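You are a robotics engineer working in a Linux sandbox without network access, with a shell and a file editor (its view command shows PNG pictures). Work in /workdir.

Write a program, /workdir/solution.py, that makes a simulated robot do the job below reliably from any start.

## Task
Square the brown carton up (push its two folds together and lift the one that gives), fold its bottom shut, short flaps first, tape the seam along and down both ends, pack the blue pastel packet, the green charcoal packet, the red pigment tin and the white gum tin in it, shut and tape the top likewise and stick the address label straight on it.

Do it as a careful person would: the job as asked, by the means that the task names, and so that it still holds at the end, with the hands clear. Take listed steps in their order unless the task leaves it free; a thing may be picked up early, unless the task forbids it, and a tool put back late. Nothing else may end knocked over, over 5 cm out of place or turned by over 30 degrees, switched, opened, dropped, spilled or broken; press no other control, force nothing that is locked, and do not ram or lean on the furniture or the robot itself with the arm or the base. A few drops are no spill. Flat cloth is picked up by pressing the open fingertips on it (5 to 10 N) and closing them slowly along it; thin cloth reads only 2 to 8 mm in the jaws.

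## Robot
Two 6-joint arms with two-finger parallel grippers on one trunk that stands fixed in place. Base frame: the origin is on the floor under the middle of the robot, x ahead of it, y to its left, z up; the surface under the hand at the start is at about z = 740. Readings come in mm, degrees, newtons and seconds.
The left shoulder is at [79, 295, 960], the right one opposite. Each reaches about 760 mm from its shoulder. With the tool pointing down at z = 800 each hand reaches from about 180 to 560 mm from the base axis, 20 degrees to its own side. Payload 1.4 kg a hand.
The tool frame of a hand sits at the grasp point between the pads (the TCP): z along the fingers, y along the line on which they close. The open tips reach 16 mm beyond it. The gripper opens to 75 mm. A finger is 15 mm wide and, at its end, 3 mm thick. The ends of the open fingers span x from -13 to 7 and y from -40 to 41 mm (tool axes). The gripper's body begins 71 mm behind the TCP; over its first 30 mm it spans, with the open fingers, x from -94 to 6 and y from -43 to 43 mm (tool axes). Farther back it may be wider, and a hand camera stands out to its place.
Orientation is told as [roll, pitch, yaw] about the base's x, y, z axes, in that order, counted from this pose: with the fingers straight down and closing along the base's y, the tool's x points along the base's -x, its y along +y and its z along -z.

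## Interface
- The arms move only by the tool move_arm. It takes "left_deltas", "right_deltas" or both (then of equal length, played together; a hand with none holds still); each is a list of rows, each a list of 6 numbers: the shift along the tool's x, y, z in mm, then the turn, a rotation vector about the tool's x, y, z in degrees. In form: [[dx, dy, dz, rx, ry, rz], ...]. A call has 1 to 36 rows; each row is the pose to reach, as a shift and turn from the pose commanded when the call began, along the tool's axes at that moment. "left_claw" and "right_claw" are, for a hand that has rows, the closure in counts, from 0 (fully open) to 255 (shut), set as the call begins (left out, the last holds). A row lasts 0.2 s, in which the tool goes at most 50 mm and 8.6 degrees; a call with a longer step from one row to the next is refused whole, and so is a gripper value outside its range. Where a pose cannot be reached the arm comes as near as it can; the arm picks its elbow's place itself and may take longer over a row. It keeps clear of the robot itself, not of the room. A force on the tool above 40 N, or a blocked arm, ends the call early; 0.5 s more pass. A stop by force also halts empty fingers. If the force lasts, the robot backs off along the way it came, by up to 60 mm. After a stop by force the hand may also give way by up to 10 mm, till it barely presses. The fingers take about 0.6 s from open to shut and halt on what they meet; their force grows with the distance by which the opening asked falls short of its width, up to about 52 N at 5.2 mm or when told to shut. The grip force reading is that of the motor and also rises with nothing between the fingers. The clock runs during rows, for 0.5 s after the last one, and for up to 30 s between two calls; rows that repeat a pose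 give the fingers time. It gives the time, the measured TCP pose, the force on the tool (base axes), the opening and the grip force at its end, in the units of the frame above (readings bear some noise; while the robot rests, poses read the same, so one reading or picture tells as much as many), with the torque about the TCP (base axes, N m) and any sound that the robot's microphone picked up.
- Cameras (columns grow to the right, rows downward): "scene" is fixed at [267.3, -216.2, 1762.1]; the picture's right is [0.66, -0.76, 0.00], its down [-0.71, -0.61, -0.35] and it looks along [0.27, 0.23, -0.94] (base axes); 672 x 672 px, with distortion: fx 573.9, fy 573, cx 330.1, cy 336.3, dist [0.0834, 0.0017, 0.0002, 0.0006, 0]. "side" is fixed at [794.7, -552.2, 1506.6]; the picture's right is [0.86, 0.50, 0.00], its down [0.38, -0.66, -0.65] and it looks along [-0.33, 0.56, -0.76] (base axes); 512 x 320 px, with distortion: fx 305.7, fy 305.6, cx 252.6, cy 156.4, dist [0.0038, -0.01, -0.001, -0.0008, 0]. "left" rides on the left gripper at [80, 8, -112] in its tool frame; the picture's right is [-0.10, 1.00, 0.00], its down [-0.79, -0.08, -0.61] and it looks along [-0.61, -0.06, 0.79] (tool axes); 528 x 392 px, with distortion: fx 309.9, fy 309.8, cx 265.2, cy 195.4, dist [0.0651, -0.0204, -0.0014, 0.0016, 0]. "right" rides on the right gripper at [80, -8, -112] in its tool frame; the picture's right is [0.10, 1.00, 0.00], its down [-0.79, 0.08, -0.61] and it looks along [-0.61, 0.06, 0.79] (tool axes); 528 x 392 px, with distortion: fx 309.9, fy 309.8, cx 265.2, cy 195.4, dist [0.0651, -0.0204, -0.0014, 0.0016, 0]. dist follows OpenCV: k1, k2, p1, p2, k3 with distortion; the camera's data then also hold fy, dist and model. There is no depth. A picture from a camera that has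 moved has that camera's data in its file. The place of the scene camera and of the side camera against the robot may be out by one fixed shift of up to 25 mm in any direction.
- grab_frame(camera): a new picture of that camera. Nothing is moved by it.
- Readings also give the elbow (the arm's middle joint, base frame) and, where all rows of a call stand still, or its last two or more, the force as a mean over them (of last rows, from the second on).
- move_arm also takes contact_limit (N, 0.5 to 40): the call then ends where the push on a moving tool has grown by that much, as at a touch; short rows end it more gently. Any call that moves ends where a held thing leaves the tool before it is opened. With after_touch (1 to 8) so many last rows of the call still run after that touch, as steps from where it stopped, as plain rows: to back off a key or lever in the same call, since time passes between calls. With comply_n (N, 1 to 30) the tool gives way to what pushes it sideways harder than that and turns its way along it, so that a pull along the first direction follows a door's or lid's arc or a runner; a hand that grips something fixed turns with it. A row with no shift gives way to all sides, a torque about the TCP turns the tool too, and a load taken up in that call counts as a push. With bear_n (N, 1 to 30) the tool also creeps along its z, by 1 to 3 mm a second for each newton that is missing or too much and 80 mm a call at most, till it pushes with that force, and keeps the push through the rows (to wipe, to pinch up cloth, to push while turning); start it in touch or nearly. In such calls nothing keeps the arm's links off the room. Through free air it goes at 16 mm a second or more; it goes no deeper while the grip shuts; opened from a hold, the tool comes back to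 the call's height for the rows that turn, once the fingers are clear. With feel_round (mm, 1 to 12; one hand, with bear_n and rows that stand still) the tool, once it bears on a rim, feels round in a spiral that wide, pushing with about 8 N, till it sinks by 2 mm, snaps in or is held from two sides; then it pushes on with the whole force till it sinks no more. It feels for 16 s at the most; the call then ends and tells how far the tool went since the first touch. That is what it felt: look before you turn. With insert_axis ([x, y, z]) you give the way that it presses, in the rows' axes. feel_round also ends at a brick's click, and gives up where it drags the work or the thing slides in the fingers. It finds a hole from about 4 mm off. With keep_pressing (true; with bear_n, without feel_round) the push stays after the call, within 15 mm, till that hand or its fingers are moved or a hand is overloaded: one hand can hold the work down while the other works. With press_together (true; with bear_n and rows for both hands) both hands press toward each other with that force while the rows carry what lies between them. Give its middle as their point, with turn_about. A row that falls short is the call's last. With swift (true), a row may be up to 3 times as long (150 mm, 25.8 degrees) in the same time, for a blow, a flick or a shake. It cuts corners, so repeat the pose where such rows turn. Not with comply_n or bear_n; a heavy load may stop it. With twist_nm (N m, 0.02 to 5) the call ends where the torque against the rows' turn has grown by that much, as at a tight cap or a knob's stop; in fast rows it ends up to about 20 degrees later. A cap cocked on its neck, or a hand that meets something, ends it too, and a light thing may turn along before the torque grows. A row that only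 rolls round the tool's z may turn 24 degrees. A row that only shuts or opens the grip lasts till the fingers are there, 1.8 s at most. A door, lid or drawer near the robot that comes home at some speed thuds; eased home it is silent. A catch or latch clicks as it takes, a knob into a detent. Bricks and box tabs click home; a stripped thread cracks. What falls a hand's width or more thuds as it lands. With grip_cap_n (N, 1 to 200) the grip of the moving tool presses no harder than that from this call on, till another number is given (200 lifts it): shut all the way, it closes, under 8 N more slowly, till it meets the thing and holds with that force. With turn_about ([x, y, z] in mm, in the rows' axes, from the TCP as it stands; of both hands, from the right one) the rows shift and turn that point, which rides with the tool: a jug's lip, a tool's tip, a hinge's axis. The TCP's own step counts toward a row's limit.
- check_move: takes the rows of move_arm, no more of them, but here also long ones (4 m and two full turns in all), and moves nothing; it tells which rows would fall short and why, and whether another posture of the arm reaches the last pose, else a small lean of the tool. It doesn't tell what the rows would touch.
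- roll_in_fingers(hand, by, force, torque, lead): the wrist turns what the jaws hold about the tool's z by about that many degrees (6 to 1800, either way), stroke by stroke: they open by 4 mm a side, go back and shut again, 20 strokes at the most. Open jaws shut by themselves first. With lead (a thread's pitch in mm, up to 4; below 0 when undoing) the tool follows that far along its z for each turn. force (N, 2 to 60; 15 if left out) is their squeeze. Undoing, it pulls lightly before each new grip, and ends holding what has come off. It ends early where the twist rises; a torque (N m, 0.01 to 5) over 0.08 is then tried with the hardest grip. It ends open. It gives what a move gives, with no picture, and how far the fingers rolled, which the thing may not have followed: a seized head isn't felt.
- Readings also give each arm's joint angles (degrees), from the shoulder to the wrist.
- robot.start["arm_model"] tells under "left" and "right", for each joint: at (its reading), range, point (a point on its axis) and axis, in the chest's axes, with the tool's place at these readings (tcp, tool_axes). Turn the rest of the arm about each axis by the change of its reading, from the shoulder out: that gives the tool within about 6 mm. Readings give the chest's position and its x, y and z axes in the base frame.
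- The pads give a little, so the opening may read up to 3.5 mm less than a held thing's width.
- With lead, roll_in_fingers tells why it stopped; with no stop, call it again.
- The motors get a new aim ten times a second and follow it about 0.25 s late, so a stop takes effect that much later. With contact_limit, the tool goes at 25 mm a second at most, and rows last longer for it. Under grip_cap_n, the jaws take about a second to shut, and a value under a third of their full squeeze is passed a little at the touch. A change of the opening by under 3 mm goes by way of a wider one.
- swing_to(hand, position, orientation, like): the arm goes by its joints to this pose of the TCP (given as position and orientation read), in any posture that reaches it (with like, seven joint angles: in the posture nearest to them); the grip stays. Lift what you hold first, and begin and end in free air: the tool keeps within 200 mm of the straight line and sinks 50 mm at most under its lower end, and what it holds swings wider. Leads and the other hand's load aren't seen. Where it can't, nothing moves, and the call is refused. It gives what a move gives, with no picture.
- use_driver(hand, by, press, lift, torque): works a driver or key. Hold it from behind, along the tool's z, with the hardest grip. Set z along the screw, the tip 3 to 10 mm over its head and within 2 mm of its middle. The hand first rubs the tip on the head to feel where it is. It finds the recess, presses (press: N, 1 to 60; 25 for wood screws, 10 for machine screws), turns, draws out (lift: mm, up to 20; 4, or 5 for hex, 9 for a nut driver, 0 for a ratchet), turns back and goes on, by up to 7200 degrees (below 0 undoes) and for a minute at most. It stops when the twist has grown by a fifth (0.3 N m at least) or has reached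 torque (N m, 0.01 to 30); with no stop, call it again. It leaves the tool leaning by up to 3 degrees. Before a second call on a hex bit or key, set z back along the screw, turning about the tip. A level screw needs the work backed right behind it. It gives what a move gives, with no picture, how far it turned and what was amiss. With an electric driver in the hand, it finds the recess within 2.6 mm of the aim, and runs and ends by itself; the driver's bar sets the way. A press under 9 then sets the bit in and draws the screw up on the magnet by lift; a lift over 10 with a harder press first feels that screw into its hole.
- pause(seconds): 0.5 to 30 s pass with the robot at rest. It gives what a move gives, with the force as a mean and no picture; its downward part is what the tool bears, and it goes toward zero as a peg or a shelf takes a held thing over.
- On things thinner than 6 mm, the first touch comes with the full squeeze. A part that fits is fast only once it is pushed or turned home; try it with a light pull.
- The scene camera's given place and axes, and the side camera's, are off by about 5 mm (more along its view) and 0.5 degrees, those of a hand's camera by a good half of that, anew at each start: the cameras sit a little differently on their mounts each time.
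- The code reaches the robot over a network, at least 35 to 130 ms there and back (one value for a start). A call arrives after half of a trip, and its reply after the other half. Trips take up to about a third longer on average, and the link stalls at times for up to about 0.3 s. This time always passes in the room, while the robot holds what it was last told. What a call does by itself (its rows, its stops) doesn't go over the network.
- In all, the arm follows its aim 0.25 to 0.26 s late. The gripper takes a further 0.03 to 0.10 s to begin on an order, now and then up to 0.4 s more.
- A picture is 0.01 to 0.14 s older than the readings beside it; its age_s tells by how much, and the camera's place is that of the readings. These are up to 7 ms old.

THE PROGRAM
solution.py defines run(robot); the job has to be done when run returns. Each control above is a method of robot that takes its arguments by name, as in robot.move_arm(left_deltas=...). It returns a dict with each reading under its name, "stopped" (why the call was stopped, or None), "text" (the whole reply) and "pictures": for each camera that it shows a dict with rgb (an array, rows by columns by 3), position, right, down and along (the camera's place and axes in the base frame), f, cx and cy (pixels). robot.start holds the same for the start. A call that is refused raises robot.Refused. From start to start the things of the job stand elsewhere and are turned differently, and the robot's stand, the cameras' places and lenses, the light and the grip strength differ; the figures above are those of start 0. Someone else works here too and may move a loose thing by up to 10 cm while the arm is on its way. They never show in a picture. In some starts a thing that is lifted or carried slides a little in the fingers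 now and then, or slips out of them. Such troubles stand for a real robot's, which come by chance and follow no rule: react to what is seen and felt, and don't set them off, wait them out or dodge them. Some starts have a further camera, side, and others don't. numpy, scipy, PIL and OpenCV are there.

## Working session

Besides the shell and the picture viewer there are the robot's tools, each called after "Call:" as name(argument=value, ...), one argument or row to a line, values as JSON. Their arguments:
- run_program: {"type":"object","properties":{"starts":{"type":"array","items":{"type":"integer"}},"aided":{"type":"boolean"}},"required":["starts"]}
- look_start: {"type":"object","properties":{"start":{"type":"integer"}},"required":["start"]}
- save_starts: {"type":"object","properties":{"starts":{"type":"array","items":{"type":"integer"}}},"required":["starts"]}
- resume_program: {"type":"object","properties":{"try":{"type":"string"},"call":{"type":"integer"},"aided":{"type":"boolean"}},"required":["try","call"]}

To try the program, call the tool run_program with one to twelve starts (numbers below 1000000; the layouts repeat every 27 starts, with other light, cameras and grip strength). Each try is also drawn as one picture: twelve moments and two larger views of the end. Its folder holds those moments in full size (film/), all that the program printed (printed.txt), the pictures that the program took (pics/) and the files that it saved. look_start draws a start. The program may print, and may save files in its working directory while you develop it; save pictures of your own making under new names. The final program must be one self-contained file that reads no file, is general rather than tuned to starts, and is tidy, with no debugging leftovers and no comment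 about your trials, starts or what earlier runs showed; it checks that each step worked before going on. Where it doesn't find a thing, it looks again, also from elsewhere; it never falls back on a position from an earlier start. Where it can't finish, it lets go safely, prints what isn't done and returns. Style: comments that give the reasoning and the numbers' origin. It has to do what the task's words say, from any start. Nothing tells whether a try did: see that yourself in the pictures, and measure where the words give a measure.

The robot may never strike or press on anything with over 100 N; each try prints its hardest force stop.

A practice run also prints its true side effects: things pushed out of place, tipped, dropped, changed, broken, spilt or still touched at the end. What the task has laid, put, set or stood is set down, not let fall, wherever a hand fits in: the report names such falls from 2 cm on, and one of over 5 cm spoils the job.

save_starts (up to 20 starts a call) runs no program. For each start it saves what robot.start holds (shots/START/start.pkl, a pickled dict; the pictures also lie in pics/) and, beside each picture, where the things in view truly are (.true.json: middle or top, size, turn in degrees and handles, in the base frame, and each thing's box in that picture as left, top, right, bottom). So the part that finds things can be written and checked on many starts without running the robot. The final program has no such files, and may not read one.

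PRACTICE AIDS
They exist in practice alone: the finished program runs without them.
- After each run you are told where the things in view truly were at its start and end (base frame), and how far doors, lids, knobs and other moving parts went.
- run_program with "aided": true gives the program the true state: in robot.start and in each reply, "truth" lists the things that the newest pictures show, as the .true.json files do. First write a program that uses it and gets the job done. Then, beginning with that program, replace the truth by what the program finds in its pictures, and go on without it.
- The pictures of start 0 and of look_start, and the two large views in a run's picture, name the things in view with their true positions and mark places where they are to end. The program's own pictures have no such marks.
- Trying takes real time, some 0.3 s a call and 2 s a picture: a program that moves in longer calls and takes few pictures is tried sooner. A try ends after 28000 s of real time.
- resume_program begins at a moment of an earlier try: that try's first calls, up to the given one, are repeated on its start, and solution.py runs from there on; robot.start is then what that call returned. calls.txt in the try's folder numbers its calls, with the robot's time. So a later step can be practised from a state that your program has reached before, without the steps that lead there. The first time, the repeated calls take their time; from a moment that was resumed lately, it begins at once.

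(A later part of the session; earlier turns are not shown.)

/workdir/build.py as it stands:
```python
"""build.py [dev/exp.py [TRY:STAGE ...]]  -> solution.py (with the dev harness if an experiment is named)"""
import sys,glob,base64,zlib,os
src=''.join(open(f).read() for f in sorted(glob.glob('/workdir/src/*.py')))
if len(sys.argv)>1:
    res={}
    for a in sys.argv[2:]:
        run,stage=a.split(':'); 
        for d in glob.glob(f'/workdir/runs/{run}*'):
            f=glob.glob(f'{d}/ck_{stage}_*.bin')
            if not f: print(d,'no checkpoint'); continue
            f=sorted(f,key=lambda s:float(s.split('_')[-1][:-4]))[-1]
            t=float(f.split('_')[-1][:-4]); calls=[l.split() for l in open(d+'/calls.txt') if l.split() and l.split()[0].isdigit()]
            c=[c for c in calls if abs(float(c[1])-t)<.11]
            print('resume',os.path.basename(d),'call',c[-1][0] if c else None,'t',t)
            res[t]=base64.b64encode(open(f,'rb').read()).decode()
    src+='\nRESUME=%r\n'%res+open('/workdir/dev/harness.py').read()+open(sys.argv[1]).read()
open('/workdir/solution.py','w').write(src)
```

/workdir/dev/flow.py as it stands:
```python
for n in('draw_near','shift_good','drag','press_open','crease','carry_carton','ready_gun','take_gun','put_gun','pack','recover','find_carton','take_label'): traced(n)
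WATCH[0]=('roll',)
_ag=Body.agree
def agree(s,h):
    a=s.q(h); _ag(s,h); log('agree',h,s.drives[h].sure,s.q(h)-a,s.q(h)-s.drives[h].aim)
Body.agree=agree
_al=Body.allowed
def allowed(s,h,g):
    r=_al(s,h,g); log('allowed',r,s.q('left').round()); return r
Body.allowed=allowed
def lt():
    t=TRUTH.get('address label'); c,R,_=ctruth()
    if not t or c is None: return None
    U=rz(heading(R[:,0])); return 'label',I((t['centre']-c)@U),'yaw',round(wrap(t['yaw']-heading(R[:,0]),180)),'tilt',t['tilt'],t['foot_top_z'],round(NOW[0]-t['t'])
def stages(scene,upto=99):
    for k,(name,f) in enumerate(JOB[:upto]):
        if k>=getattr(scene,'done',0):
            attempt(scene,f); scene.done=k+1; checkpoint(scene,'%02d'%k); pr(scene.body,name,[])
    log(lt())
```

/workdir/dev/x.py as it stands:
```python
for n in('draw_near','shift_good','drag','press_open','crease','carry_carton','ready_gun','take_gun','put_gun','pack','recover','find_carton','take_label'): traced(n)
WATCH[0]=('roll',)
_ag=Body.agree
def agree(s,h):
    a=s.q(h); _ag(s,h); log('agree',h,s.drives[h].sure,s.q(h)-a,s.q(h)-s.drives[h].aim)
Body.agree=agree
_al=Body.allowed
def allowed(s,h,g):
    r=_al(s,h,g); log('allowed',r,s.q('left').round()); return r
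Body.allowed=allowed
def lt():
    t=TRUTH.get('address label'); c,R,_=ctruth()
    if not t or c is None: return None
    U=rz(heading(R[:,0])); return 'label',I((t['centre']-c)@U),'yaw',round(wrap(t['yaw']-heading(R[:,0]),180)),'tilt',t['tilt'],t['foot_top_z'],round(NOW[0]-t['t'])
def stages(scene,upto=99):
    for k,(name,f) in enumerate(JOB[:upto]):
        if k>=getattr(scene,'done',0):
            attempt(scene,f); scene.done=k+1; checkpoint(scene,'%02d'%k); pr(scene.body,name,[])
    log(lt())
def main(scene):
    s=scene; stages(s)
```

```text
truly, parts that move: brown carton left bottom flap turns from 90 (shut) to 0 (open) degrees: 0 at the start, 0 to 161.2 on the way, 93.3 at the end; brown carton front bottom flap turns from 90 (shut) to 0 (open) degrees: 0 at the start, 0 to 90.4 on the way, 90 at the end; brown carton back bottom flap turns from 90 (shut) to 0 (open) degrees: 0 at the start, -22.6 to 90.5 on the way, 90 at the end; brown carton left wall turns from 90 (shut) to 0 (open) degrees: 2 at the start, 2 to 135 on the way, 88.1 at the end; brown carton right bottom flap turns from 90 (shut) to 0 (open) degrees: -0 at the start, -0 to 163.4 on the way, 89.7 at the end; brown carton back wall turns from 90 (shut) to 0 (open) degrees: 178 at the start, 45 to 178 on the way, 91.9 at the end; brown carton right wall turns from 90 (shut) to 0 (open) degrees: 2 at the start, 2 to 135 on the way, 88.1 at the end; brown carton left top flap turns from 90 (shut) to 0 (open) degrees: 0 at the start, 0 to 168.5 on the way, 101.9 at the end
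the roller is not on the seam; trying again
the roller is not on the seam; trying again

start 7: the program ran to its end; ended at 417 s after 233 calls; force stops 4, the hardest at 40 N; side effects: parcel label is still touched; picture: runs/060_start7/film.png
truly, at the start (base frame, mm): brown carton middle [405.0, -65.0, 742.0], turned -90.0 degrees; blue pastel packet middle [365.0, 145.0, 752.0], turned -87.0 degrees; brown carton inside top [360.0, -65.0, 828.0], turned -90.0 degrees; green charcoal packet middle [285.0, 150.0, 751.0], turned -94.0 degrees; red pigment tin middle [587.0, 13.0, 761.0], turned -66.0 degrees; white gum tin middle [331.0, 257.0, 758.0], turned -75.0 degrees; address label middle [570.0, 155.0, 815.0], turned -90.0 degrees; red tape gun middle [424.0, -486.0, 769.0], turned 10.0 degrees; brown carton left bottom flap middle [315.0, -30.0, 749.0], turned to 0.0 degrees (shut 90.0, open 0.0); brown carton left wall middle [405.0, -30.0, 749.0], turned to 2.0 degrees (shut 90.0, open 0.0); label feeder middle [596.0, 155.0, 777.0], turned -90.0 degrees; brown carton right bottom flap middle [315.0, -270.0, 745.0], turned to -0.0 degrees (shut 90.0, open 0.0); brown carton right wall middle [405.0, -270.0, 745.0], turned to 2.0 degrees (shut 90.0, open 0.0); brown carton left top flap middle [495.0, -30.0, 749.0], turned to 0.0 degrees (shut 90.0, open 0.0); brown carton front bottom flap middle [311.0, -65.0, 742.0], turned to 0.0 degrees (shut 90.0, open 0.0); brown carton back bottom flap middle [311.0, -235.0, 752.0], turned to 0.0 degrees (shut 90.0, open 0.0)
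truly, at the end (base frame, mm): brown carton middle [448.0, -40.0, 742.0], turned -87.0 degrees; blue pastel packet middle [337.0, 456.0, 752.0], turned -90.0 degrees; brown carton inside top [403.0, -42.0, 828.0], turned -87.0 degrees; green charcoal packet middle [459.0, 495.0, 751.0], turned 0.0 degrees; red pigment tin middle [481.0, 421.0, 761.0], turned -67.0 degrees; white gum tin middle [331.0, 257.0, 758.0], turned -75.0 degrees; address label middle [570.0, 154.0, 820.0], turned -90.0 degrees; brown carton left wall middle [446.0, -5.0, 749.0], turned to 2.0 degrees (shut 90.0, open 0.0); brown carton back wall middle [455.0, -210.0, 752.0], turned to 178.0 degrees (shut 90.0, open 0.0); brown carton left top flap middle [536.0, -1.0, 749.0], turned to 0.0 degrees (shut 90.0, open 0.0); brown carton left bottom flap middle [356.0, -9.0, 749.0], turned to 0.0 degrees (shut 90.0, open 0.0); red tape gun middle [424.0, -486.0, 769.0], turned 10.0 degrees; brown carton back bottom flap middle [362.0, -214.0, 752.0], turned to 0.0 degrees (shut 90.0, open 0.0); brown carton back top flap middle [549.0, -205.0, 752.0], turned to 0.0 degrees (shut 90.0, open 0.0); brown carton front top flap middle [542.0, -36.0, 742.0], turned to 0.1 degrees (shut 90.0, open 0.0); label feeder middle [596.0, 155.0, 777.0], turned -90.0 degrees
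truly, parts that move: brown carton left bottom flap turns from 90 (shut) to 0 (open) degrees: 0 at the start, 0 to 0 on the way, 0 at the end; brown carton left wall turns from 90 (shut) to 0 (open) degrees: 2 at the start, 2 to 2 on the way, 2 at the end; brown carton right bottom flap turns from 90 (shut) to 0 (open) degrees: -0 at the start, -0 to -0 on the way, -0 at the end; brown carton right wall turns from 90 (shut) to 0 (open) degrees: 2 at the start, 2 to 2 on the way, 2 at the end; brown carton left top flap turns from 90 (shut) to 0 (open) degrees: 0 at the start, 0 to 0 on the way, 0 at the end; brown carton front bottom flap turns from 90 (shut) to 0 (open) degrees: 0 at the start, 0 to 0 on the way, 0 at the end; brown carton back bottom flap turns from 90 (shut) to 0 (open) degrees: 0 at the start, 0 to 0 on the way, 0 at the end; brown carton back wall turns from 90 (shut) to 0 (open) degrees: 178 at the start, 178 to 178 on the way, 178 at the end
the blue packet was no longer in its place; trying again
a move was stopped: stopped in row 7 (left hand): the force on the tool passed its limit at 40 N (the readings are from after the stop); the commanded pose is now the measured one; trying again
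a move was stopped: stopped in row 5 (left hand): the force on the tool passed its limit at 40 N (the readings are from after the stop); the commanded pose is now the measured one; trying again
a move was stopped: stopped in row 3 (left hand): the force on the tool passed its limit at 40 N (the readings are from after the stop); the commanded pose is now the measured one; trying again
FAILED at 416.8 <run_path>.GiveUp: a move was stopped: stopped in row 3 (left hand): the force on the tool passed its limit at 40 N (the readings are from after the stop); the commanded pose is now the measured one

start 8: the program ran to its end; ended at 343 s after 186 calls; force stops 0; side effects: none; picture: runs/060_start8/film.png
truly, at the start (base frame, mm): brown carton middle [446.0, -180.0, 742.0], turned -78.0 degrees; blue pastel packet middle [469.0, 41.0, 752.0], turned -90.0 degrees; brown carton inside top [403.0, -189.0, 828.0], turned -78.0 degrees; green charcoal packet middle [380.0, 20.0, 751.0], turned 56.0 degrees; red pigment tin middle [734.0, -86.0, 761.0], turned -86.0 degrees; white gum tin middle [549.0, 23.0, 758.0], turned 138.0 degrees; address label middle [659.0, 73.0, 815.0], turned -120.0 degrees; brown carton left bottom flap middle [351.0, -165.0, 749.0], turned to 0.0 degrees (shut 90.0, open 0.0); brown carton front bottom flap middle [355.0, -200.0, 742.0], turned to 0.0 degrees (shut 90.0, open 0.0); brown carton left wall middle [439.0, -146.0, 749.0], turned to 2.0 degrees (shut 90.0, open 0.0); brown carton back bottom flap middle [391.0, -366.0, 752.0], turned to 0.0 degrees (shut 90.0, open 0.0); brown carton left top flap middle [527.0, -126.0, 749.0], turned to 0.0 degrees (shut 90.0, open 0.0); brown carton front top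 flap middle [538.0, -160.0, 742.0], turned to 0.0 degrees (shut 90.0, open 0.0); brown carton back wall middle [483.0, -346.0, 752.0], turned to 178.0 degrees (shut 90.0, open 0.0); brown carton right bottom flap middle [402.0, -399.0, 745.0], turned to -0.0 degrees (shut 90.0, open 0.0); brown carton right wall middle [490.0, -380.0, 745.0], turned to 2.0 degrees (shut 90.0, open 0.0)
truly, at the end (base frame, mm): brown carton middle [446.0, -180.0, 742.0], turned -78.0 degrees; blue pastel packet middle [469.0, 41.0, 752.0], turned -90.0 degrees; brown carton inside top [403.0, -189.0, 828.0], turned -78.0 degrees; green charcoal packet middle [380.0, 20.0, 751.0], turned 56.0 degrees; red pigment tin middle [734.0, -86.0, 761.0], turned -86.0 degrees; white gum tin middle [549.0, 23.0, 758.0], turned 138.0 degrees; address label middle [659.0, 73.0, 815.0], turned -120.0 degrees; brown carton left bottom flap middle [351.0, -165.0, 749.0], turned to 0.0 degrees (shut 90.0, open 0.0); brown carton front bottom flap middle [355.0, -200.0, 742.0], turned to 0.0 degrees (shut 90.0, open 0.0); brown carton left wall middle [439.0, -146.0, 749.0], turned to 2.0 degrees (shut 90.0, open 0.0); brown carton back bottom flap middle [391.0, -366.0, 752.0], turned to 0.0 degrees (shut 90.0, open 0.0); brown carton right bottom flap middle [402.0, -399.0, 745.0], turned to -0.0 degrees (shut 90.0, open 0.0); brown carton back wall middle [483.0, -346.0, 752.0], turned to 178.0 degrees (shut 90.0, open 0.0); brown carton left top flap middle [527.0, -126.0, 749.0], turned to 0.0 degrees (shut 90.0, open 0.0); brown carton front top flap middle [538.0, -160.0, 742.0], turned to 0.0 degrees (shut 90.0, open 0.0); brown carton right wall middle [490.0, -380.0, 745.0], turned to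 2.0 degrees (shut 90.0, open 0.0)
truly, parts that move: brown carton left bottom flap turns from 90 (shut) to 0 (open) degrees: 0 at the start, 0 to 0 on the way, 0 at the end; brown carton front bottom flap turns from 90 (shut) to 0 (open) degrees: 0 at the start, 0 to 0 on the way, 0 at the end; brown carton left wall turns from 90 (shut) to 0 (open) degrees: 2 at the start, 2 to 2 on the way, 2 at the end; brown carton back bottom flap turns from 90 (shut) to 0 (open) degrees: 0 at the start, 0 to 0 on the way, 0 at the end; brown carton left top flap turns from 90 (shut) to 0 (open) degrees: 0 at the start, 0 to 0 on the way, 0 at the end; brown carton front top flap turns from 90 (shut) to 0 (open) degrees: 0 at the start, 0 to 0 on the way, 0 at the end; brown carton back wall turns from 90 (shut) to 0 (open) degrees: 178 at the start, 178 to 178 on the way, 178 at the end; brown carton right bottom flap turns from 90 (shut) to 0 (open) degrees: -0 at the start, -0 to -0 on the way, -0 at the end
the red tin was not found; trying again
the label was not found; trying again
the label was not found; trying again
FAILED at 343.4 <run_path>.GiveUp: the label was not found

start 9: the program ran to its end; ended at 1601 s after 896 calls; force stops 0; side effects: none; picture: runs/060_start9/film.png
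truly, at the start (base frame, mm): brown carton middle [407.0, -191.0, 742.0], turned -63.0 degrees; blue pastel packet middle [366.0, 185.0, 752.0], turned -74.0 degrees; brown carton inside top [367.0, -211.0, 828.0], turned -63.0 degrees; green charcoal packet middle [365.0, 54.0, 751.0], turned -69.0 degrees; red pigment tin middle [585.0, 180.0, 761.0], turned -159.0 degrees; white gum tin middle [510.0, 24.0, 758.0], turned 119.0 degrees; address label middle [685.0, 26.0, 815.0], turned -98.0 degrees; brown carton left bottom flap middle [311.0, -200.0, 749.0], turned to 0.0 degrees (shut 90.0, open 0.0); brown carton front bottom flap middle [323.0, -233.0, 742.0], turned to 0.0 degrees (shut 90.0, open 0.0); brown carton left wall middle [391.0, -159.0, 749.0], turned to 2.0 degrees (shut 90.0, open 0.0); brown carton left top flap middle [472.0, -119.0, 749.0], turned to 0.0 degrees (shut 90.0, open 0.0); brown carton front top flap middle [491.0, -148.0, 742.0], turned to 0.0 degrees (shut 90.0, open 0.0); brown carton back bottom flap middle [400.0, -385.0, 752.0], turned to 0.0 degrees (shut 90.0, open 0.0); brown carton back wall middle [484.0, -342.0, 752.0], turned to 178.0 degrees (shut 90.0, open 0.0); brown carton back top flap middle [567.0, -300.0, 752.0], turned to 0.0 degrees (shut 90.0, open 0.0); brown carton right top flap middle [580.0, -333.0, 745.0], turned to -0.0 degrees (shut 90.0, open 0.0)
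truly, at the end (base frame, mm): brown carton middle [490.0, -144.0, 792.0], turned -51.0 degrees; blue pastel packet middle [456.0, -193.0, 758.0], turned -46.0 degrees; brown carton inside top [422.0, -198.0, 748.0], turned -51.0 degrees; green charcoal packet middle [408.0, -231.0, 758.0], turned -48.0 degrees; red pigment tin middle [448.0, -179.0, 790.0], turned 153.0 degrees; white gum tin middle [401.0, -225.0, 787.0], turned 66.0 degrees; address label middle [397.0, -224.0, 845.0], turned -140.0 degrees; brown carton back top flap middle [393.0, -231.0, 843.0], turned to 90.1 degrees (shut 90.0, open 0.0); brown carton right top flap middle [473.0, -263.0, 834.0], turned to 97.4 degrees (shut 90.0, open 0.0); brown carton back wall middle [359.0, -258.0, 792.0], turned to 92.3 degrees (shut 90.0, open 0.0); brown carton right wall middle [501.0, -295.0, 792.0], turned to 87.7 degrees (shut 90.0, open 0.0); brown carton front top flap middle [456.0, -171.0, 843.0], turned to 90.3 degrees (shut 90.0, open 0.0); brown carton back bottom flap middle [393.0, -231.0, 742.0], turned to 90.0 degrees (shut 90.0, open 0.0); brown carton left top flap middle [376.0, -138.0, 832.0], turned to 99.3 degrees (shut 90.0, open 0.0); brown carton front bottom flap middle [456.0, -171.0, 742.0], turned to 90.0 degrees (shut 90.0, open 0.0); brown carton left wall middle [348.0, -106.0, 792.0], turned to 87.7 degrees (shut 90.0, open 0.0)
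truly, parts that move: brown carton left bottom flap turns from 90 (shut) to 0 (open) degrees: 0 at the start, 0 to 170.1 on the way, 89.7 at the end; brown carton front bottom flap turns from 90 (shut) to 0 (open) degrees: 0 at the start, 0 to 90.6 on the way, 90 at the end; brown carton left wall turns from 90 (shut) to 0 (open) degrees: 2 at the start, 2 to 135 on the way, 87.7 at the end; brown carton left top flap turns from 90 (shut) to 0 (open) degrees: 0 at the start, 0 to 164.3 on the way, 99.3 at the end; brown carton front top flap turns from 90 (shut) to 0 (open) degrees: 0 at the start, -1.3 to 90.5 on the way, 90.3 at the end; brown carton back bottom flap turns from 90 (shut) to 0 (open) degrees: 0 at the start, -29 to 90.5 on the way, 90 at the end; brown carton back wall turns from 90 (shut) to 0 (open) degrees: 178 at the start, 45 to 178 on the way, 92.3 at the end; brown carton back top flap turns from 90 (shut) to 0 (open) degrees: 0 at the start, -2.4 to 90.5 on the way, 90.1 at the end
the red tin was no longer in its place; trying again
the tape does not show all along the seam and down both ends; trying again
the tape does not show all along the seam and down both ends; trying again

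start 10: the program ran to its end; ended at 1407 s after 811 calls; force stops 0; side effects: none; picture: runs/060_start10/film.png
truly, at the start (base frame, mm): brown carton middle [474.0, -148.0, 742.0], turned -106.0 degrees; blue pastel packet middle [386.0, 170.0, 752.0], turned 48.0 degrees; brown carton inside top [432.0, -135.0, 828.0], turned -106.0 degrees; green charcoal packet middle [497.0, 222.0, 751.0], turned 118.0 degrees; red pigment tin middle [610.0, 267.0, 761.0], turned -156.0 degrees; white gum tin middle [293.0, 43.0, 758.0], turned -49.0 degrees; address label middle [682.0, 83.0, 815.0], turned -105.0 degrees; brown carton left bottom flap middle [398.0, -89.0, 749.0], turned to 0.0 degrees (shut 90.0, open 0.0); brown carton front bottom flap middle [384.0, -122.0, 742.0], turned to 0.0 degrees (shut 90.0, open 0.0); brown carton back bottom flap middle [337.0, -285.0, 752.0], turned to 0.0 degrees (shut 90.0, open 0.0); brown carton left wall middle [484.0, -114.0, 749.0], turned to 2.0 degrees (shut 90.0, open 0.0); brown carton right bottom flap middle [331.0, -320.0, 745.0], turned to -0.0 degrees (shut 90.0, open 0.0); brown carton back wall middle [428.0, -311.0, 752.0], turned to 178.0 degrees (shut 90.0, open 0.0); brown carton left top flap middle [571.0, -139.0, 749.0], turned to 0.0 degrees (shut 90.0, open 0.0); brown carton front top flap middle [565.0, -174.0, 742.0], turned to 0.0 degrees (shut 90.0, open 0.0); brown carton back top flap middle [518.0, -337.0, 752.0], turned to 0.0 degrees (shut 90.0, open 0.0)
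truly, at the end (base frame, mm): brown carton middle [501.0, -27.0, 792.0], turned -37.0 degrees; blue pastel packet middle [480.0, -80.0, 758.0], turned -34.0 degrees; brown carton inside top [448.0, -96.0, 748.0], turned -37.0 degrees; green charcoal packet middle [442.0, -130.0, 758.0], turned 144.0 degrees; red pigment tin middle [470.0, -70.0, 790.0], turned 165.0 degrees; white gum tin middle [429.0, -124.0, 787.0], turned -83.0 degrees; address label middle [428.0, -130.0, 845.0], turned -127.0 degrees; brown carton back top flap middle [427.0, -135.0, 843.0], turned to 90.1 degrees (shut 90.0, open 0.0); brown carton back wall middle [401.0, -170.0, 792.0], turned to 92.3 degrees (shut 90.0, open 0.0); brown carton right top flap middle [513.0, -147.0, 832.0], turned to 99.2 degrees (shut 90.0, open 0.0); brown carton left top flap middle [389.0, -49.0, 832.0], turned to 100.0 degrees (shut 90.0, open 0.0); brown carton front top flap middle [475.0, -62.0, 843.0], turned to 90.3 degrees (shut 90.0, open 0.0); brown carton right wall middle [548.0, -172.0, 792.0], turned to 87.7 degrees (shut 90.0, open 0.0); brown carton back bottom flap middle [427.0, -135.0, 742.0], turned to 90.0 degrees (shut 90.0, open 0.0); brown carton left wall middle [354.0, -25.0, 792.0], turned to 87.7 degrees (shut 90.0, open 0.0); brown carton left bottom flap middle [389.0, -50.0, 745.0], turned to 89.7 degrees (shut 90.0, open 0.0)
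truly, parts that move: brown carton left bottom flap turns from 90 (shut) to 0 (open) degrees: 0 at the start, 0 to 164.8 on the way, 89.7 at the end; brown carton front bottom flap turns from 90 (shut) to 0 (open) degrees: 0 at the start, -0.8 to 90.5 on the way, 90 at the end; brown carton back bottom flap turns from 90 (shut) to 0 (open) degrees: 0 at the start, -23.1 to 90.5 on the way, 90 at the end; brown carton left wall turns from 90 (shut) to 0 (open) degrees: 2 at the start, 2 to 135 on the way, 87.7 at the end; brown carton right bottom flap turns from 90 (shut) to 0 (open) degrees: -0 at the start, -0 to 165.6 on the way, 89.7 at the end; brown carton back wall turns from 90 (shut) to 0 (open) degrees: 178 at the start, 45 to 178 on the way, 92.3 at the end; brown carton left top flap turns from 90 (shut) to 0 (open) degrees: 0 at the start, 0 to 165.9 on the way, 100 at the end; brown carton front top flap turns from 90 (shut) to 0 (open) degrees: 0 at the start, -1.3 to 90.5 on the way, 90.3 at the end
the tape does not show all along the seam and down both ends; trying again
the green packet was no longer in its place; trying again

start 11: the program ran to its end; ended at 1442 s after 832 calls; force stops 1, the hardest at 40 N; side effects: none; picture: runs/060_start11/film.png
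truly, at the start (base frame, mm): brown carton middle [470.0, -51.0, 742.0], turned -75.0 degrees; blue pastel packet middle [494.0, 321.0, 752.0], turned -180.0 degrees; brown carton inside top [427.0, -63.0, 828.0], turned -75.0 degrees; green charcoal packet middle [387.0, 198.0, 751.0], turned -89.0 degrees; red pigment tin middle [471.0, 215.0, 761.0], turned -36.0 degrees; white gum tin middle [574.0, 146.0, 758.0], turned -13.0 degrees; address label middle [675.0, 204.0, 815.0], turned -114.0 degrees; brown carton front bottom flap middle [379.0, -75.0, 742.0], turned to 0.0 degrees (shut 90.0, open 0.0); brown carton left bottom flap middle [374.0, -41.0, 749.0], turned to 0.0 degrees (shut 90.0, open 0.0); brown carton back bottom flap middle [423.0, -239.0, 752.0], turned to 0.0 degrees (shut 90.0, open 0.0); brown carton left wall middle [460.0, -17.0, 749.0], turned to 2.0 degrees (shut 90.0, open 0.0); brown carton right bottom flap middle [436.0, -272.0, 745.0], turned to -0.0 degrees (shut 90.0, open 0.0); brown carton back wall middle [514.0, -215.0, 752.0], turned to 178.0 degrees (shut 90.0, open 0.0); brown carton right wall middle [523.0, -249.0, 745.0], turned to 2.0 degrees (shut 90.0, open 0.0); brown carton left top flap middle [547.0, 6.0, 749.0], turned to 0.0 degrees (shut 90.0, open 0.0); brown carton front top flap middle [560.0, -27.0, 742.0], turned to 0.0 degrees (shut 90.0, open 0.0)
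truly, at the end (base frame, mm): brown carton middle [534.0, 7.0, 792.0], turned -42.0 degrees; blue pastel packet middle [511.0, -43.0, 758.0], turned 140.0 degrees; brown carton inside top [476.0, -58.0, 748.0], turned -42.0 degrees; green charcoal packet middle [472.0, -89.0, 758.0], turned 138.0 degrees; red pigment tin middle [501.0, -36.0, 790.0], turned -78.0 degrees; white gum tin middle [462.0, -88.0, 787.0], turned -55.0 degrees; address label middle [663.0, 101.0, 740.0], turned 66.0 degrees; red tape gun middle [527.0, -486.0, 769.0], turned 9.0 degrees
truly, parts that move: brown carton front bottom flap turns from 90 (shut) to 0 (open) degrees: 0 at the start, 0 to 90.5 on the way, 90 at the end; brown carton left bottom flap turns from 90 (shut) to 0 (open) degrees: 0 at the start, 0 to 165.9 on the way, 89.7 at the end; brown carton back bottom flap turns from 90 (shut) to 0 (open) degrees: 0 at the start, -21.4 to 90.5 on the way, 90 at the end; brown carton left wall turns from 90 (shut) to 0 (open) degrees: 2 at the start, 2 to 135 on the way, 87.7 at the end; brown carton right bottom flap turns from 90 (shut) to 0 (open) degrees: -0 at the start, -0 to 162.8 on the way, 89.7 at the end; brown carton back wall turns from 90 (shut) to 0 (open) degrees: 178 at the start, 45 to 178 on the way, 92.3 at the end; brown carton right wall turns from 90 (shut) to 0 (open) degrees: 2 at the start, 2 to 135 on the way, 87.7 at the end; brown carton left top flap turns from 90 (shut) to 0 (open) degrees: 0 at the start, 0 to 166.9 on the way, 100.8 at the end
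the roller is not on the seam; trying again
the tape does not show all along the seam and down both ends; trying again
a move was stopped: stopped in row 32 (right hand): the force on the tool passed its limit at 40 N (the readings are from after the stop); the commanded pose is now the measured one; trying again
the label was not seen in the fingers; trying again
the label was not found; trying again
FAILED at 1441.4 <run_path>.GiveUp: the label was not found

start 12: the program ran to its end; ended at 1668 s after 930 calls; force stops 0; side effects: none; picture: runs/060_start12/film.png
truly, at the start (base frame, mm): brown carton middle [408.0, -218.0, 742.0], turned -54.0 degrees; blue pastel packet middle [438.0, 13.0, 752.0], turned -91.0 degrees; brown carton inside top [372.0, -245.0, 828.0], turned -54.0 degrees; green charcoal packet middle [331.0, 89.0, 751.0], turned -118.0 degrees; red pigment tin middle [497.0, 161.0, 761.0], turned -65.0 degrees; white gum tin middle [524.0, -9.0, 758.0], turned -179.0 degrees; address label middle [652.0, 63.0, 815.0], turned -72.0 degrees; brown carton left bottom flap middle [314.0, -243.0, 749.0], turned to 0.0 degrees (shut 90.0, open 0.0); brown carton front bottom flap middle [332.0, -274.0, 742.0], turned to 0.0 degrees (shut 90.0, open 0.0); brown carton left wall middle [387.0, -190.0, 749.0], turned to 2.0 degrees (shut 90.0, open 0.0); brown carton left top flap middle [459.0, -137.0, 749.0], turned to 0.0 degrees (shut 90.0, open 0.0); brown carton front top flap middle [483.0, -163.0, 742.0], turned to 0.0 degrees (shut 90.0, open 0.0); brown carton back bottom flap middle [433.0, -411.0, 752.0], turned to 0.0 degrees (shut 90.0, open 0.0); brown carton back wall middle [508.0, -355.0, 752.0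], turned to 178.0 degrees (shut 90.0, open 0.0); brown carton right bottom flap middle [456.0, -437.0, 745.0], turned to -0.0 degrees (shut 90.0, open 0.0); brown carton back top flap middle [584.0, -300.0, 752.0], turned to 0.0 degrees (shut 90.0, open 0.0)
truly, at the end (base frame, mm): brown carton middle [476.0, -164.0, 792.0], turned -39.0 degrees; blue pastel packet middle [453.0, -216.0, 759.0], turned -36.0 degrees; brown carton inside top [422.0, -232.0, 748.0], turned -39.0 degrees; green charcoal packet middle [413.0, -267.0, 758.0], turned 142.0 degrees; red pigment tin middle [445.0, -208.0, 792.0], turned -99.0 degrees; white gum tin middle [404.0, -258.0, 787.0], turned 143.0 degrees; address label middle [403.0, -266.0, 848.0], turned -122.0 degrees; brown carton back top flap middle [400.0, -270.0, 846.0], turned to 86.6 degrees (shut 90.0, open 0.0); brown carton back wall middle [373.0, -304.0, 792.0], turned to 92.3 degrees (shut 90.0, open 0.0); brown carton left top flap middle [364.0, -183.0, 832.0], turned to 99.4 degrees (shut 90.0, open 0.0); brown carton front top flap middle [449.0, -198.0, 846.0], turned to 86.3 degrees (shut 90.0, open 0.0); brown carton right top flap middle [485.0, -284.0, 832.0], turned to 99.2 degrees (shut 90.0, open 0.0); brown carton left wall middle [329.0, -158.0, 792.0], turned to 87.7 degrees (shut 90.0, open 0.0); brown carton back bottom flap middle [400.0, -270.0, 742.0], turned to 90.0 degrees (shut 90.0, open 0.0); brown carton right wall middle [520.0, -310.0, 792.0], turned to 87.7 degrees (shut 90.0, open 0.0); brown carton left bottom flap middle [364.0, -183.0, 745.0], turned to 89.7 degrees (shut 90.0, open 0.0)
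truly, parts that move: brown carton left bottom flap turns from 90 (shut) to 0 (open) degrees: 0 at the start, 0 to 167.6 on the way, 89.7 at the end; brown carton front bottom flap turns from 90 (shut) to 0 (open) degrees: 0 at the start, -0.4 to 90.5 on the way, 90 at the end; brown carton left wall turns from 90 (shut) to 0 (open) degrees: 2 at the start, 2 to 135 on the way, 87.7 at the end; brown carton left top flap turns from 90 (shut) to 0 (open) degrees: 0 at the start, 0 to 165.1 on the way, 99.4 at the end; brown carton front top flap turns from 90 (shut) to 0 (open) degrees: 0 at the start, -0.8 to 90.5 on the way, 86.3 at the end; brown carton back bottom flap turns from 90 (shut) to 0 (open) degrees: 0 at the start, -31.1 to 90.5 on the way, 90 at the end; brown carton back wall turns from 90 (shut) to 0 (open) degrees: 178 at the start, 45 to 178 on the way, 92.3 at the end; brown carton right bottom flap turns from 90 (shut) to 0 (open) degrees: -0 at the start, -0 to 168 on the way, 89.7 at the end
the tape does not show all along the seam and down both ends; trying again
the carton was not seen as expected; trying again
the red tin was no longer in its place; trying again
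the tape does not show all along the seam and down both ends; trying again

start 13: the program ran to its end; ended at 1400 s after 752 calls; force stops 0; side effects: none; picture: runs/060_start13/film.png
truly, at the start (base frame, mm): brown carton middle [323.0, -86.0, 742.0], turned -71.0 degrees; blue pastel packet middle [396.0, 153.0, 752.0], turned -160.0 degrees; brown carton inside top [281.0, -100.0, 828.0], turned -71.0 degrees; green charcoal packet middle [377.0, 330.0, 751.0], turned -97.0 degrees; red pigment tin middle [561.0, -10.0, 761.0], turned 127.0 degrees; white gum tin middle [498.0, 286.0, 758.0], turned 101.0 degrees; address label middle [610.0, 165.0, 815.0], turned -53.0 degrees; brown carton left wall middle [311.0, -53.0, 749.0], turned to 2.0 degrees (shut 90.0, open 0.0); brown carton front bottom flap middle [234.0, -117.0, 742.0], turned to 0.0 degrees (shut 90.0, open 0.0); brown carton left bottom flap middle [226.0, -82.0, 749.0], turned to 0.0 degrees (shut 90.0, open 0.0); brown carton left top flap middle [396.0, -23.0, 749.0], turned to 0.0 degrees (shut 90.0, open 0.0); brown carton front top flap middle [411.0, -55.0, 742.0], turned to 0.0 degrees (shut 90.0, open 0.0); brown carton back wall middle [379.0, -246.0, 752.0], turned to 178.0 degrees (shut 90.0, open 0.0); brown carton back bottom flap middle [290.0, -277.0, 752.0], turned to 0.0 degrees (shut 90.0, open 0.0); brown carton back top flap middle [467.0, -215.0, 752.0], turned to 0.0 degrees (shut 90.0, open 0.0); brown carton right wall middle [390.0, -279.0, 745.0], turned to 2.0 degrees (shut 90.0, open 0.0)
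truly, at the end (base frame, mm): brown carton middle [544.0, -189.0, 792.0], turned -72.0 degrees; blue pastel packet middle [493.0, -223.0, 758.0], turned 110.0 degrees; brown carton inside top [462.0, -216.0, 748.0], turned -72.0 degrees; green charcoal packet middle [440.0, -245.0, 758.0], turned 108.0 degrees; red pigment tin middle [492.0, -215.0, 791.0], turned 54.0 degrees; white gum tin middle [430.0, -229.0, 787.0], turned 28.0 degrees; address label middle [422.0, -232.0, 845.0], turned -163.0 degrees; brown carton back top flap middle [422.0, -236.0, 843.0], turned to 90.0 degrees (shut 90.0, open 0.0); brown carton right top flap middle [486.0, -295.0, 832.0], turned to 100.1 degrees (shut 90.0, open 0.0); brown carton back wall middle [381.0, -250.0, 792.0], turned to 92.3 degrees (shut 90.0, open 0.0); brown carton front top flap middle [503.0, -203.0, 844.0], turned to 89.1 degrees (shut 90.0, open 0.0); brown carton right wall middle [501.0, -335.0, 792.0], turned to 87.7 degrees (shut 90.0, open 0.0); brown carton left top flap middle [440.0, -144.0, 833.0], turned to 97.7 degrees (shut 90.0, open 0.0); brown carton back bottom flap middle [422.0, -236.0, 742.0], turned to 90.0 degrees (shut 90.0, open 0.0); brown carton right bottom flap middle [486.0, -295.0, 745.0], turned to 89.7 degrees (shut 90.0, open 0.0); brown carton front bottom flap middle [503.0, -203.0, 742.0], turned to 90.0 degrees (shut 90.0, open 0.0)
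truly, parts that move: brown carton left wall turns from 90 (shut) to 0 (open) degrees: 2 at the start, 2 to 135 on the way, 87.7 at the end; brown carton front bottom flap turns from 90 (shut) to 0 (open) degrees: 0 at the start, -1 to 90.5 on the way, 90 at the end; brown carton left bottom flap turns from 90 (shut) to 0 (open) degrees: 0 at the start, 0 to 163.8 on the way, 89.7 at the end; brown carton left top flap turns from 90 (shut) to 0 (open) degrees: 0 at the start, 0 to 161.9 on the way, 97.7 at the end; brown carton front top flap turns from 90 (shut) to 0 (open) degrees: 0 at the start, -0.7 to 90.4 on the way, 89.1 at the end; brown carton back wall turns from 90 (shut) to 0 (open) degrees: 178 at the start, 45 to 178 on the way, 92.3 at the end; brown carton back bottom flap turns from 90 (shut) to 0 (open) degrees: 0 at the start, -31.6 to 90.5 on the way, 90 at the end; brown carton back top flap turns from 90 (shut) to 0 (open) degrees: 0 at the start, -0.1 to 90.5 on the way, 90 at the end
the white tin was no longer in its place; trying again
the tape does not show all along the seam and down both ends; trying again

start 14: the program ran to its end; ended at 466 s after 264 calls; force stops 0; side effects: parcel gun is still touched; parcel gun does not stay where it was left; picture: runs/060_start14/film.png
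truly, at the start (base frame, mm): brown carton middle [493.0, -124.0, 742.0], turned -90.0 degrees; blue pastel packet middle [410.0, 220.0, 752.0], turned 149.0 degrees; brown carton inside top [448.0, -124.0, 828.0], turned -90.0 degrees; green charcoal packet middle [308.0, 154.0, 751.0], turned 74.0 degrees; red pigment tin middle [573.0, 207.0, 761.0], turned 168.0 degrees; white gum tin middle [539.0, 49.0, 758.0], turned -38.0 degrees; address label middle [620.0, 105.0, 815.0], turned -90.0 degrees; brown carton front bottom flap middle [399.0, -124.0, 742.0], turned to 0.0 degrees (shut 90.0, open 0.0); brown carton left bottom flap middle [403.0, -89.0, 749.0], turned to 0.0 degrees (shut 90.0, open 0.0); brown carton back bottom flap middle [400.0, -294.0, 752.0], turned to 0.0 degrees (shut 90.0, open 0.0); brown carton left wall middle [493.0, -89.0, 749.0], turned to 2.0 degrees (shut 90.0, open 0.0); brown carton right bottom flap middle [404.0, -329.0, 745.0], turned to -0.0 degrees (shut 90.0, open 0.0); brown carton back wall middle [494.0, -294.0, 752.0], turned to 178.0 degrees (shut 90.0, open 0.0); brown carton right wall middle [494.0, -329.0, 745.0], turned to 2.0 degrees (shut 90.0, open 0.0); brown carton left top flap middle [583.0, -88.0, 749.0], turned to 0.0 degrees (shut 90.0, open 0.0); brown carton front top flap middle [587.0, -123.0, 742.0], turned to 0.0 degrees (shut 90.0, open 0.0)
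truly, at the end (base frame, mm): brown carton middle [375.0, -132.0, 876.0], turned -40.0 degrees; blue pastel packet middle [410.0, 220.0, 752.0], turned 149.0 degrees; brown carton inside top [431.0, -66.0, 921.0], turned -40.0 degrees; green charcoal packet middle [451.0, 407.0, 751.0], turned 90.0 degrees; red pigment tin middle [377.0, 439.0, 761.0], turned 153.0 degrees; white gum tin middle [502.0, 308.0, 758.0], turned 3.0 degrees; address label middle [620.0, 105.0, 815.0], turned -90.0 degrees; red tape gun middle [623.0, -220.0, 1135.0], turned 143.0 degrees; brown carton right bottom flap middle [495.0, -118.0, 915.0], turned to 101.0 degrees (shut 90.0, open 0.0); brown carton right wall middle [527.0, -147.0, 876.0], turned to 87.7 degrees (shut 90.0, open 0.0); brown carton back bottom flap middle [470.0, -30.0, 953.0], turned to 52.9 degrees (shut 90.0, open 0.0); brown carton front bottom flap middle [397.0, -106.0, 953.0], turned to 52.7 degrees (shut 90.0, open 0.0); brown carton back wall middle [493.0, -4.0, 876.0], turned to 92.3 degrees (shut 90.0, open 0.0); carton leaflet middle [809.0, -250.0, 873.0], turned -90.0 degrees; brown carton left bottom flap middle [373.0, -18.0, 917.0], turned to 98.6 degrees (shut 90.0, open 0.0); brown carton right top flap middle [526.0, -147.0, 787.0], turned to -0.0 degrees (shut 90.0, open 0.0)
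truly, parts that move: brown carton front bottom flap turns from 90 (shut) to 0 (open) degrees: 0 at the start, -1.2 to 90.5 on the way, 52.7 at the end; brown carton left bottom flap turns from 90 (shut) to 0 (open) degrees: 0 at the start, 0 to 163.8 on the way, 98.6 at the end; brown carton back bottom flap turns from 90 (shut) to 0 (open) degrees: 0 at the start, -30.8 to 90.5 on the way, 52.9 at the end; brown carton left wall turns from 90 (shut) to 0 (open) degrees: 2 at the start, 2 to 135 on the way, 87.7 at the end; brown carton right bottom flap turns from 90 (shut) to 0 (open) degrees: -0 at the start, -0 to 167.5 on the way, 101 at the end; brown carton back wall turns from 90 (shut) to 0 (open) degrees: 178 at the start, 45 to 178 on the way, 92.3 at the end; brown carton right wall turns from 90 (shut) to 0 (open) degrees: 2 at the start, 2 to 135 on the way, 87.7 at the end; brown carton left top flap turns from 90 (shut) to 0 (open) degrees: 0 at the start, 0 to 0.9 on the way, 0.8 at the end
a move through free air was stopped; trying again
a move was stopped: stopped in row 3 (right hand): the arm was blocked; the commanded pose is now the measured one; trying again
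a move through free air was stopped; trying again
FAILED at 466.4 <run_path>.GiveUp: a move through free air was stopped

start 15: the program ran to its end; ended at 1225 s after 690 calls; force stops 0; side effects: none; picture: runs/060_start15/film.png
truly, at the start (base frame, mm): brown carton middle [503.0, -73.0, 742.0], turned -83.0 degrees; blue pastel packet middle [523.0, 331.0, 752.0], turned 20.0 degrees; brown carton inside top [459.0, -78.0, 828.0], turned -83.0 degrees; green charcoal packet middle [421.0, 214.0, 751.0], turned -87.0 degrees; red pigment tin middle [560.0, 113.0, 761.0], turned 32.0 degrees; white gum tin middle [489.0, 229.0, 758.0], turned 30.0 degrees; address label middle [680.0, 152.0, 815.0], turned -95.0 degrees; brown carton left bottom flap middle [410.0, -49.0, 749.0], turned to 0.0 degrees (shut 90.0, open 0.0); brown carton front bottom flap middle [410.0, -84.0, 742.0], turned to 0.0 degrees (shut 90.0, open 0.0); brown carton left wall middle [499.0, -38.0, 749.0], turned to 2.0 degrees (shut 90.0, open 0.0); brown carton back bottom flap middle [430.0, -253.0, 752.0], turned to 0.0 degrees (shut 90.0, open 0.0); brown carton right bottom flap middle [438.0, -287.0, 745.0], turned to -0.0 degrees (shut 90.0, open 0.0); brown carton back wall middle [523.0, -242.0, 752.0], turned to 178.0 degrees (shut 90.0, open 0.0); brown carton left top flap middle [588.0, -28.0, 749.0], turned to 0.0 degrees (shut 90.0, open 0.0); brown carton front top flap middle [596.0, -62.0, 742.0], turned to 0.0 degrees (shut 90.0, open 0.0); brown carton right wall middle [527.0, -277.0, 745.0], turned to 2.0 degrees (shut 90.0, open 0.0)
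truly, at the end (base frame, mm): brown carton middle [542.0, -37.0, 792.0], turned -44.0 degrees; blue pastel packet middle [504.0, -79.0, 759.0], turned -39.0 degrees; brown carton inside top [482.0, -100.0, 748.0], turned -44.0 degrees; green charcoal packet middle [472.0, -128.0, 758.0], turned 137.0 degrees; red pigment tin middle [499.0, -76.0, 792.0], turned -15.0 degrees; white gum tin middle [463.0, -125.0, 787.0], turned -14.0 degrees; address label middle [462.0, -124.0, 846.0], turned -132.0 degrees; brown carton back top flap middle [457.0, -136.0, 843.0], turned to 89.5 degrees (shut 90.0, open 0.0); brown carton left top flap middle [428.0, -46.0, 829.0], turned to 103.6 degrees (shut 90.0, open 0.0); brown carton front top flap middle [512.0, -68.0, 843.0], turned to 90.4 degrees (shut 90.0, open 0.0); brown carton left wall middle [396.0, -18.0, 792.0], turned to 87.7 degrees (shut 90.0, open 0.0); brown carton back wall middle [427.0, -167.0, 792.0], turned to 92.3 degrees (shut 90.0, open 0.0); brown carton right top flap middle [541.0, -158.0, 834.0], turned to 97.0 degrees (shut 90.0, open 0.0); brown carton left bottom flap middle [429.0, -47.0, 745.0], turned to 89.7 degrees (shut 90.0, open 0.0); brown carton back bottom flap middle [457.0, -136.0, 742.0], turned to 90.0 degrees (shut 90.0, open 0.0); brown carton front bottom flap middle [512.0, -68.0, 742.0], turned to 90.0 degrees (shut 90.0, open 0.0)
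truly, parts that move: brown carton left bottom flap turns from 90 (shut) to 0 (open) degrees: 0 at the start, 0 to 163.8 on the way, 89.7 at the end; brown carton front bottom flap turns from 90 (shut) to 0 (open) degrees: 0 at the start, -1.3 to 90.5 on the way, 90 at the end; brown carton left wall turns from 90 (shut) to 0 (open) degrees: 2 at the start, 2 to 135 on the way, 87.7 at the end; brown carton back bottom flap turns from 90 (shut) to 0 (open) degrees: 0 at the start, -22.2 to 90.5 on the way, 90 at the end; brown carton right bottom flap turns from 90 (shut) to 0 (open) degrees: -0 at the start, -0 to 166.9 on the way, 89.7 at the end; brown carton back wall turns from 90 (shut) to 0 (open) degrees: 178 at the start, 45 to 178 on the way, 92.3 at the end; brown carton left top flap turns from 90 (shut) to 0 (open) degrees: 0 at the start, 0 to 171.9 on the way, 103.6 at the end; brown carton front top flap turns from 90 (shut) to 0 (open) degrees: 0 at the start, -2.9 to 90.6 on the way, 90.4 at the end
the blue packet was no longer in its place; trying again
```

```bash
cd /workdir; wc -l src/*.py solution.py; ls runs | tail -15; cat mk.sh lg.sh
```

```text
    11 src/00_head.py
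    96 src/10_geometry.py
   160 src/20_arm.py
    42 src/30_shapes.py
    71 src/35_things.py
   306 src/40_vision.py
    67 src/45_finding.py
   378 src/50_motion.py
    58 src/55_choosing.py
   198 src/60_scene.py
    58 src/65_places.py
   193 src/70_goods.py
   167 src/75_opening.py
   138 src/80_folding.py
   128 src/85_gun.py
   169 src/87_taping.py
    63 src/90_packing.py
   164 src/92_label.py
   116 src/95_run.py
  2708 solution.py
  5291 total
058_start3
058_start9
059_start3
060_start1
060_start10
060_start11
060_start12
060_start13
060_start14
060_start15
060_start4
060_start6
060_start7
060_start8
060_start9
#!/bin/bash
# mk.sh 'main body' [RUN:stage...]
b="$1"; shift; (cat dev/flow.py; printf 'def main(scene):\n    s=scene; %s\n' "$b") > dev/x.py; python build.py dev/x.py "$@"
#!/bin/bash
# lg.sh RUN_start from to [width]
awk -v a=$2 -v b=$3 '$1+0>=a && $1+0<=b' runs/$1*/log.txt | sed -E 's/ +\]/]/g;s/\[ +/[/g;s/  +/ /g;s/\. / /g;s/\.\]/]/g' | grep -v checkpoint | cut -c1-${4:-140}
```

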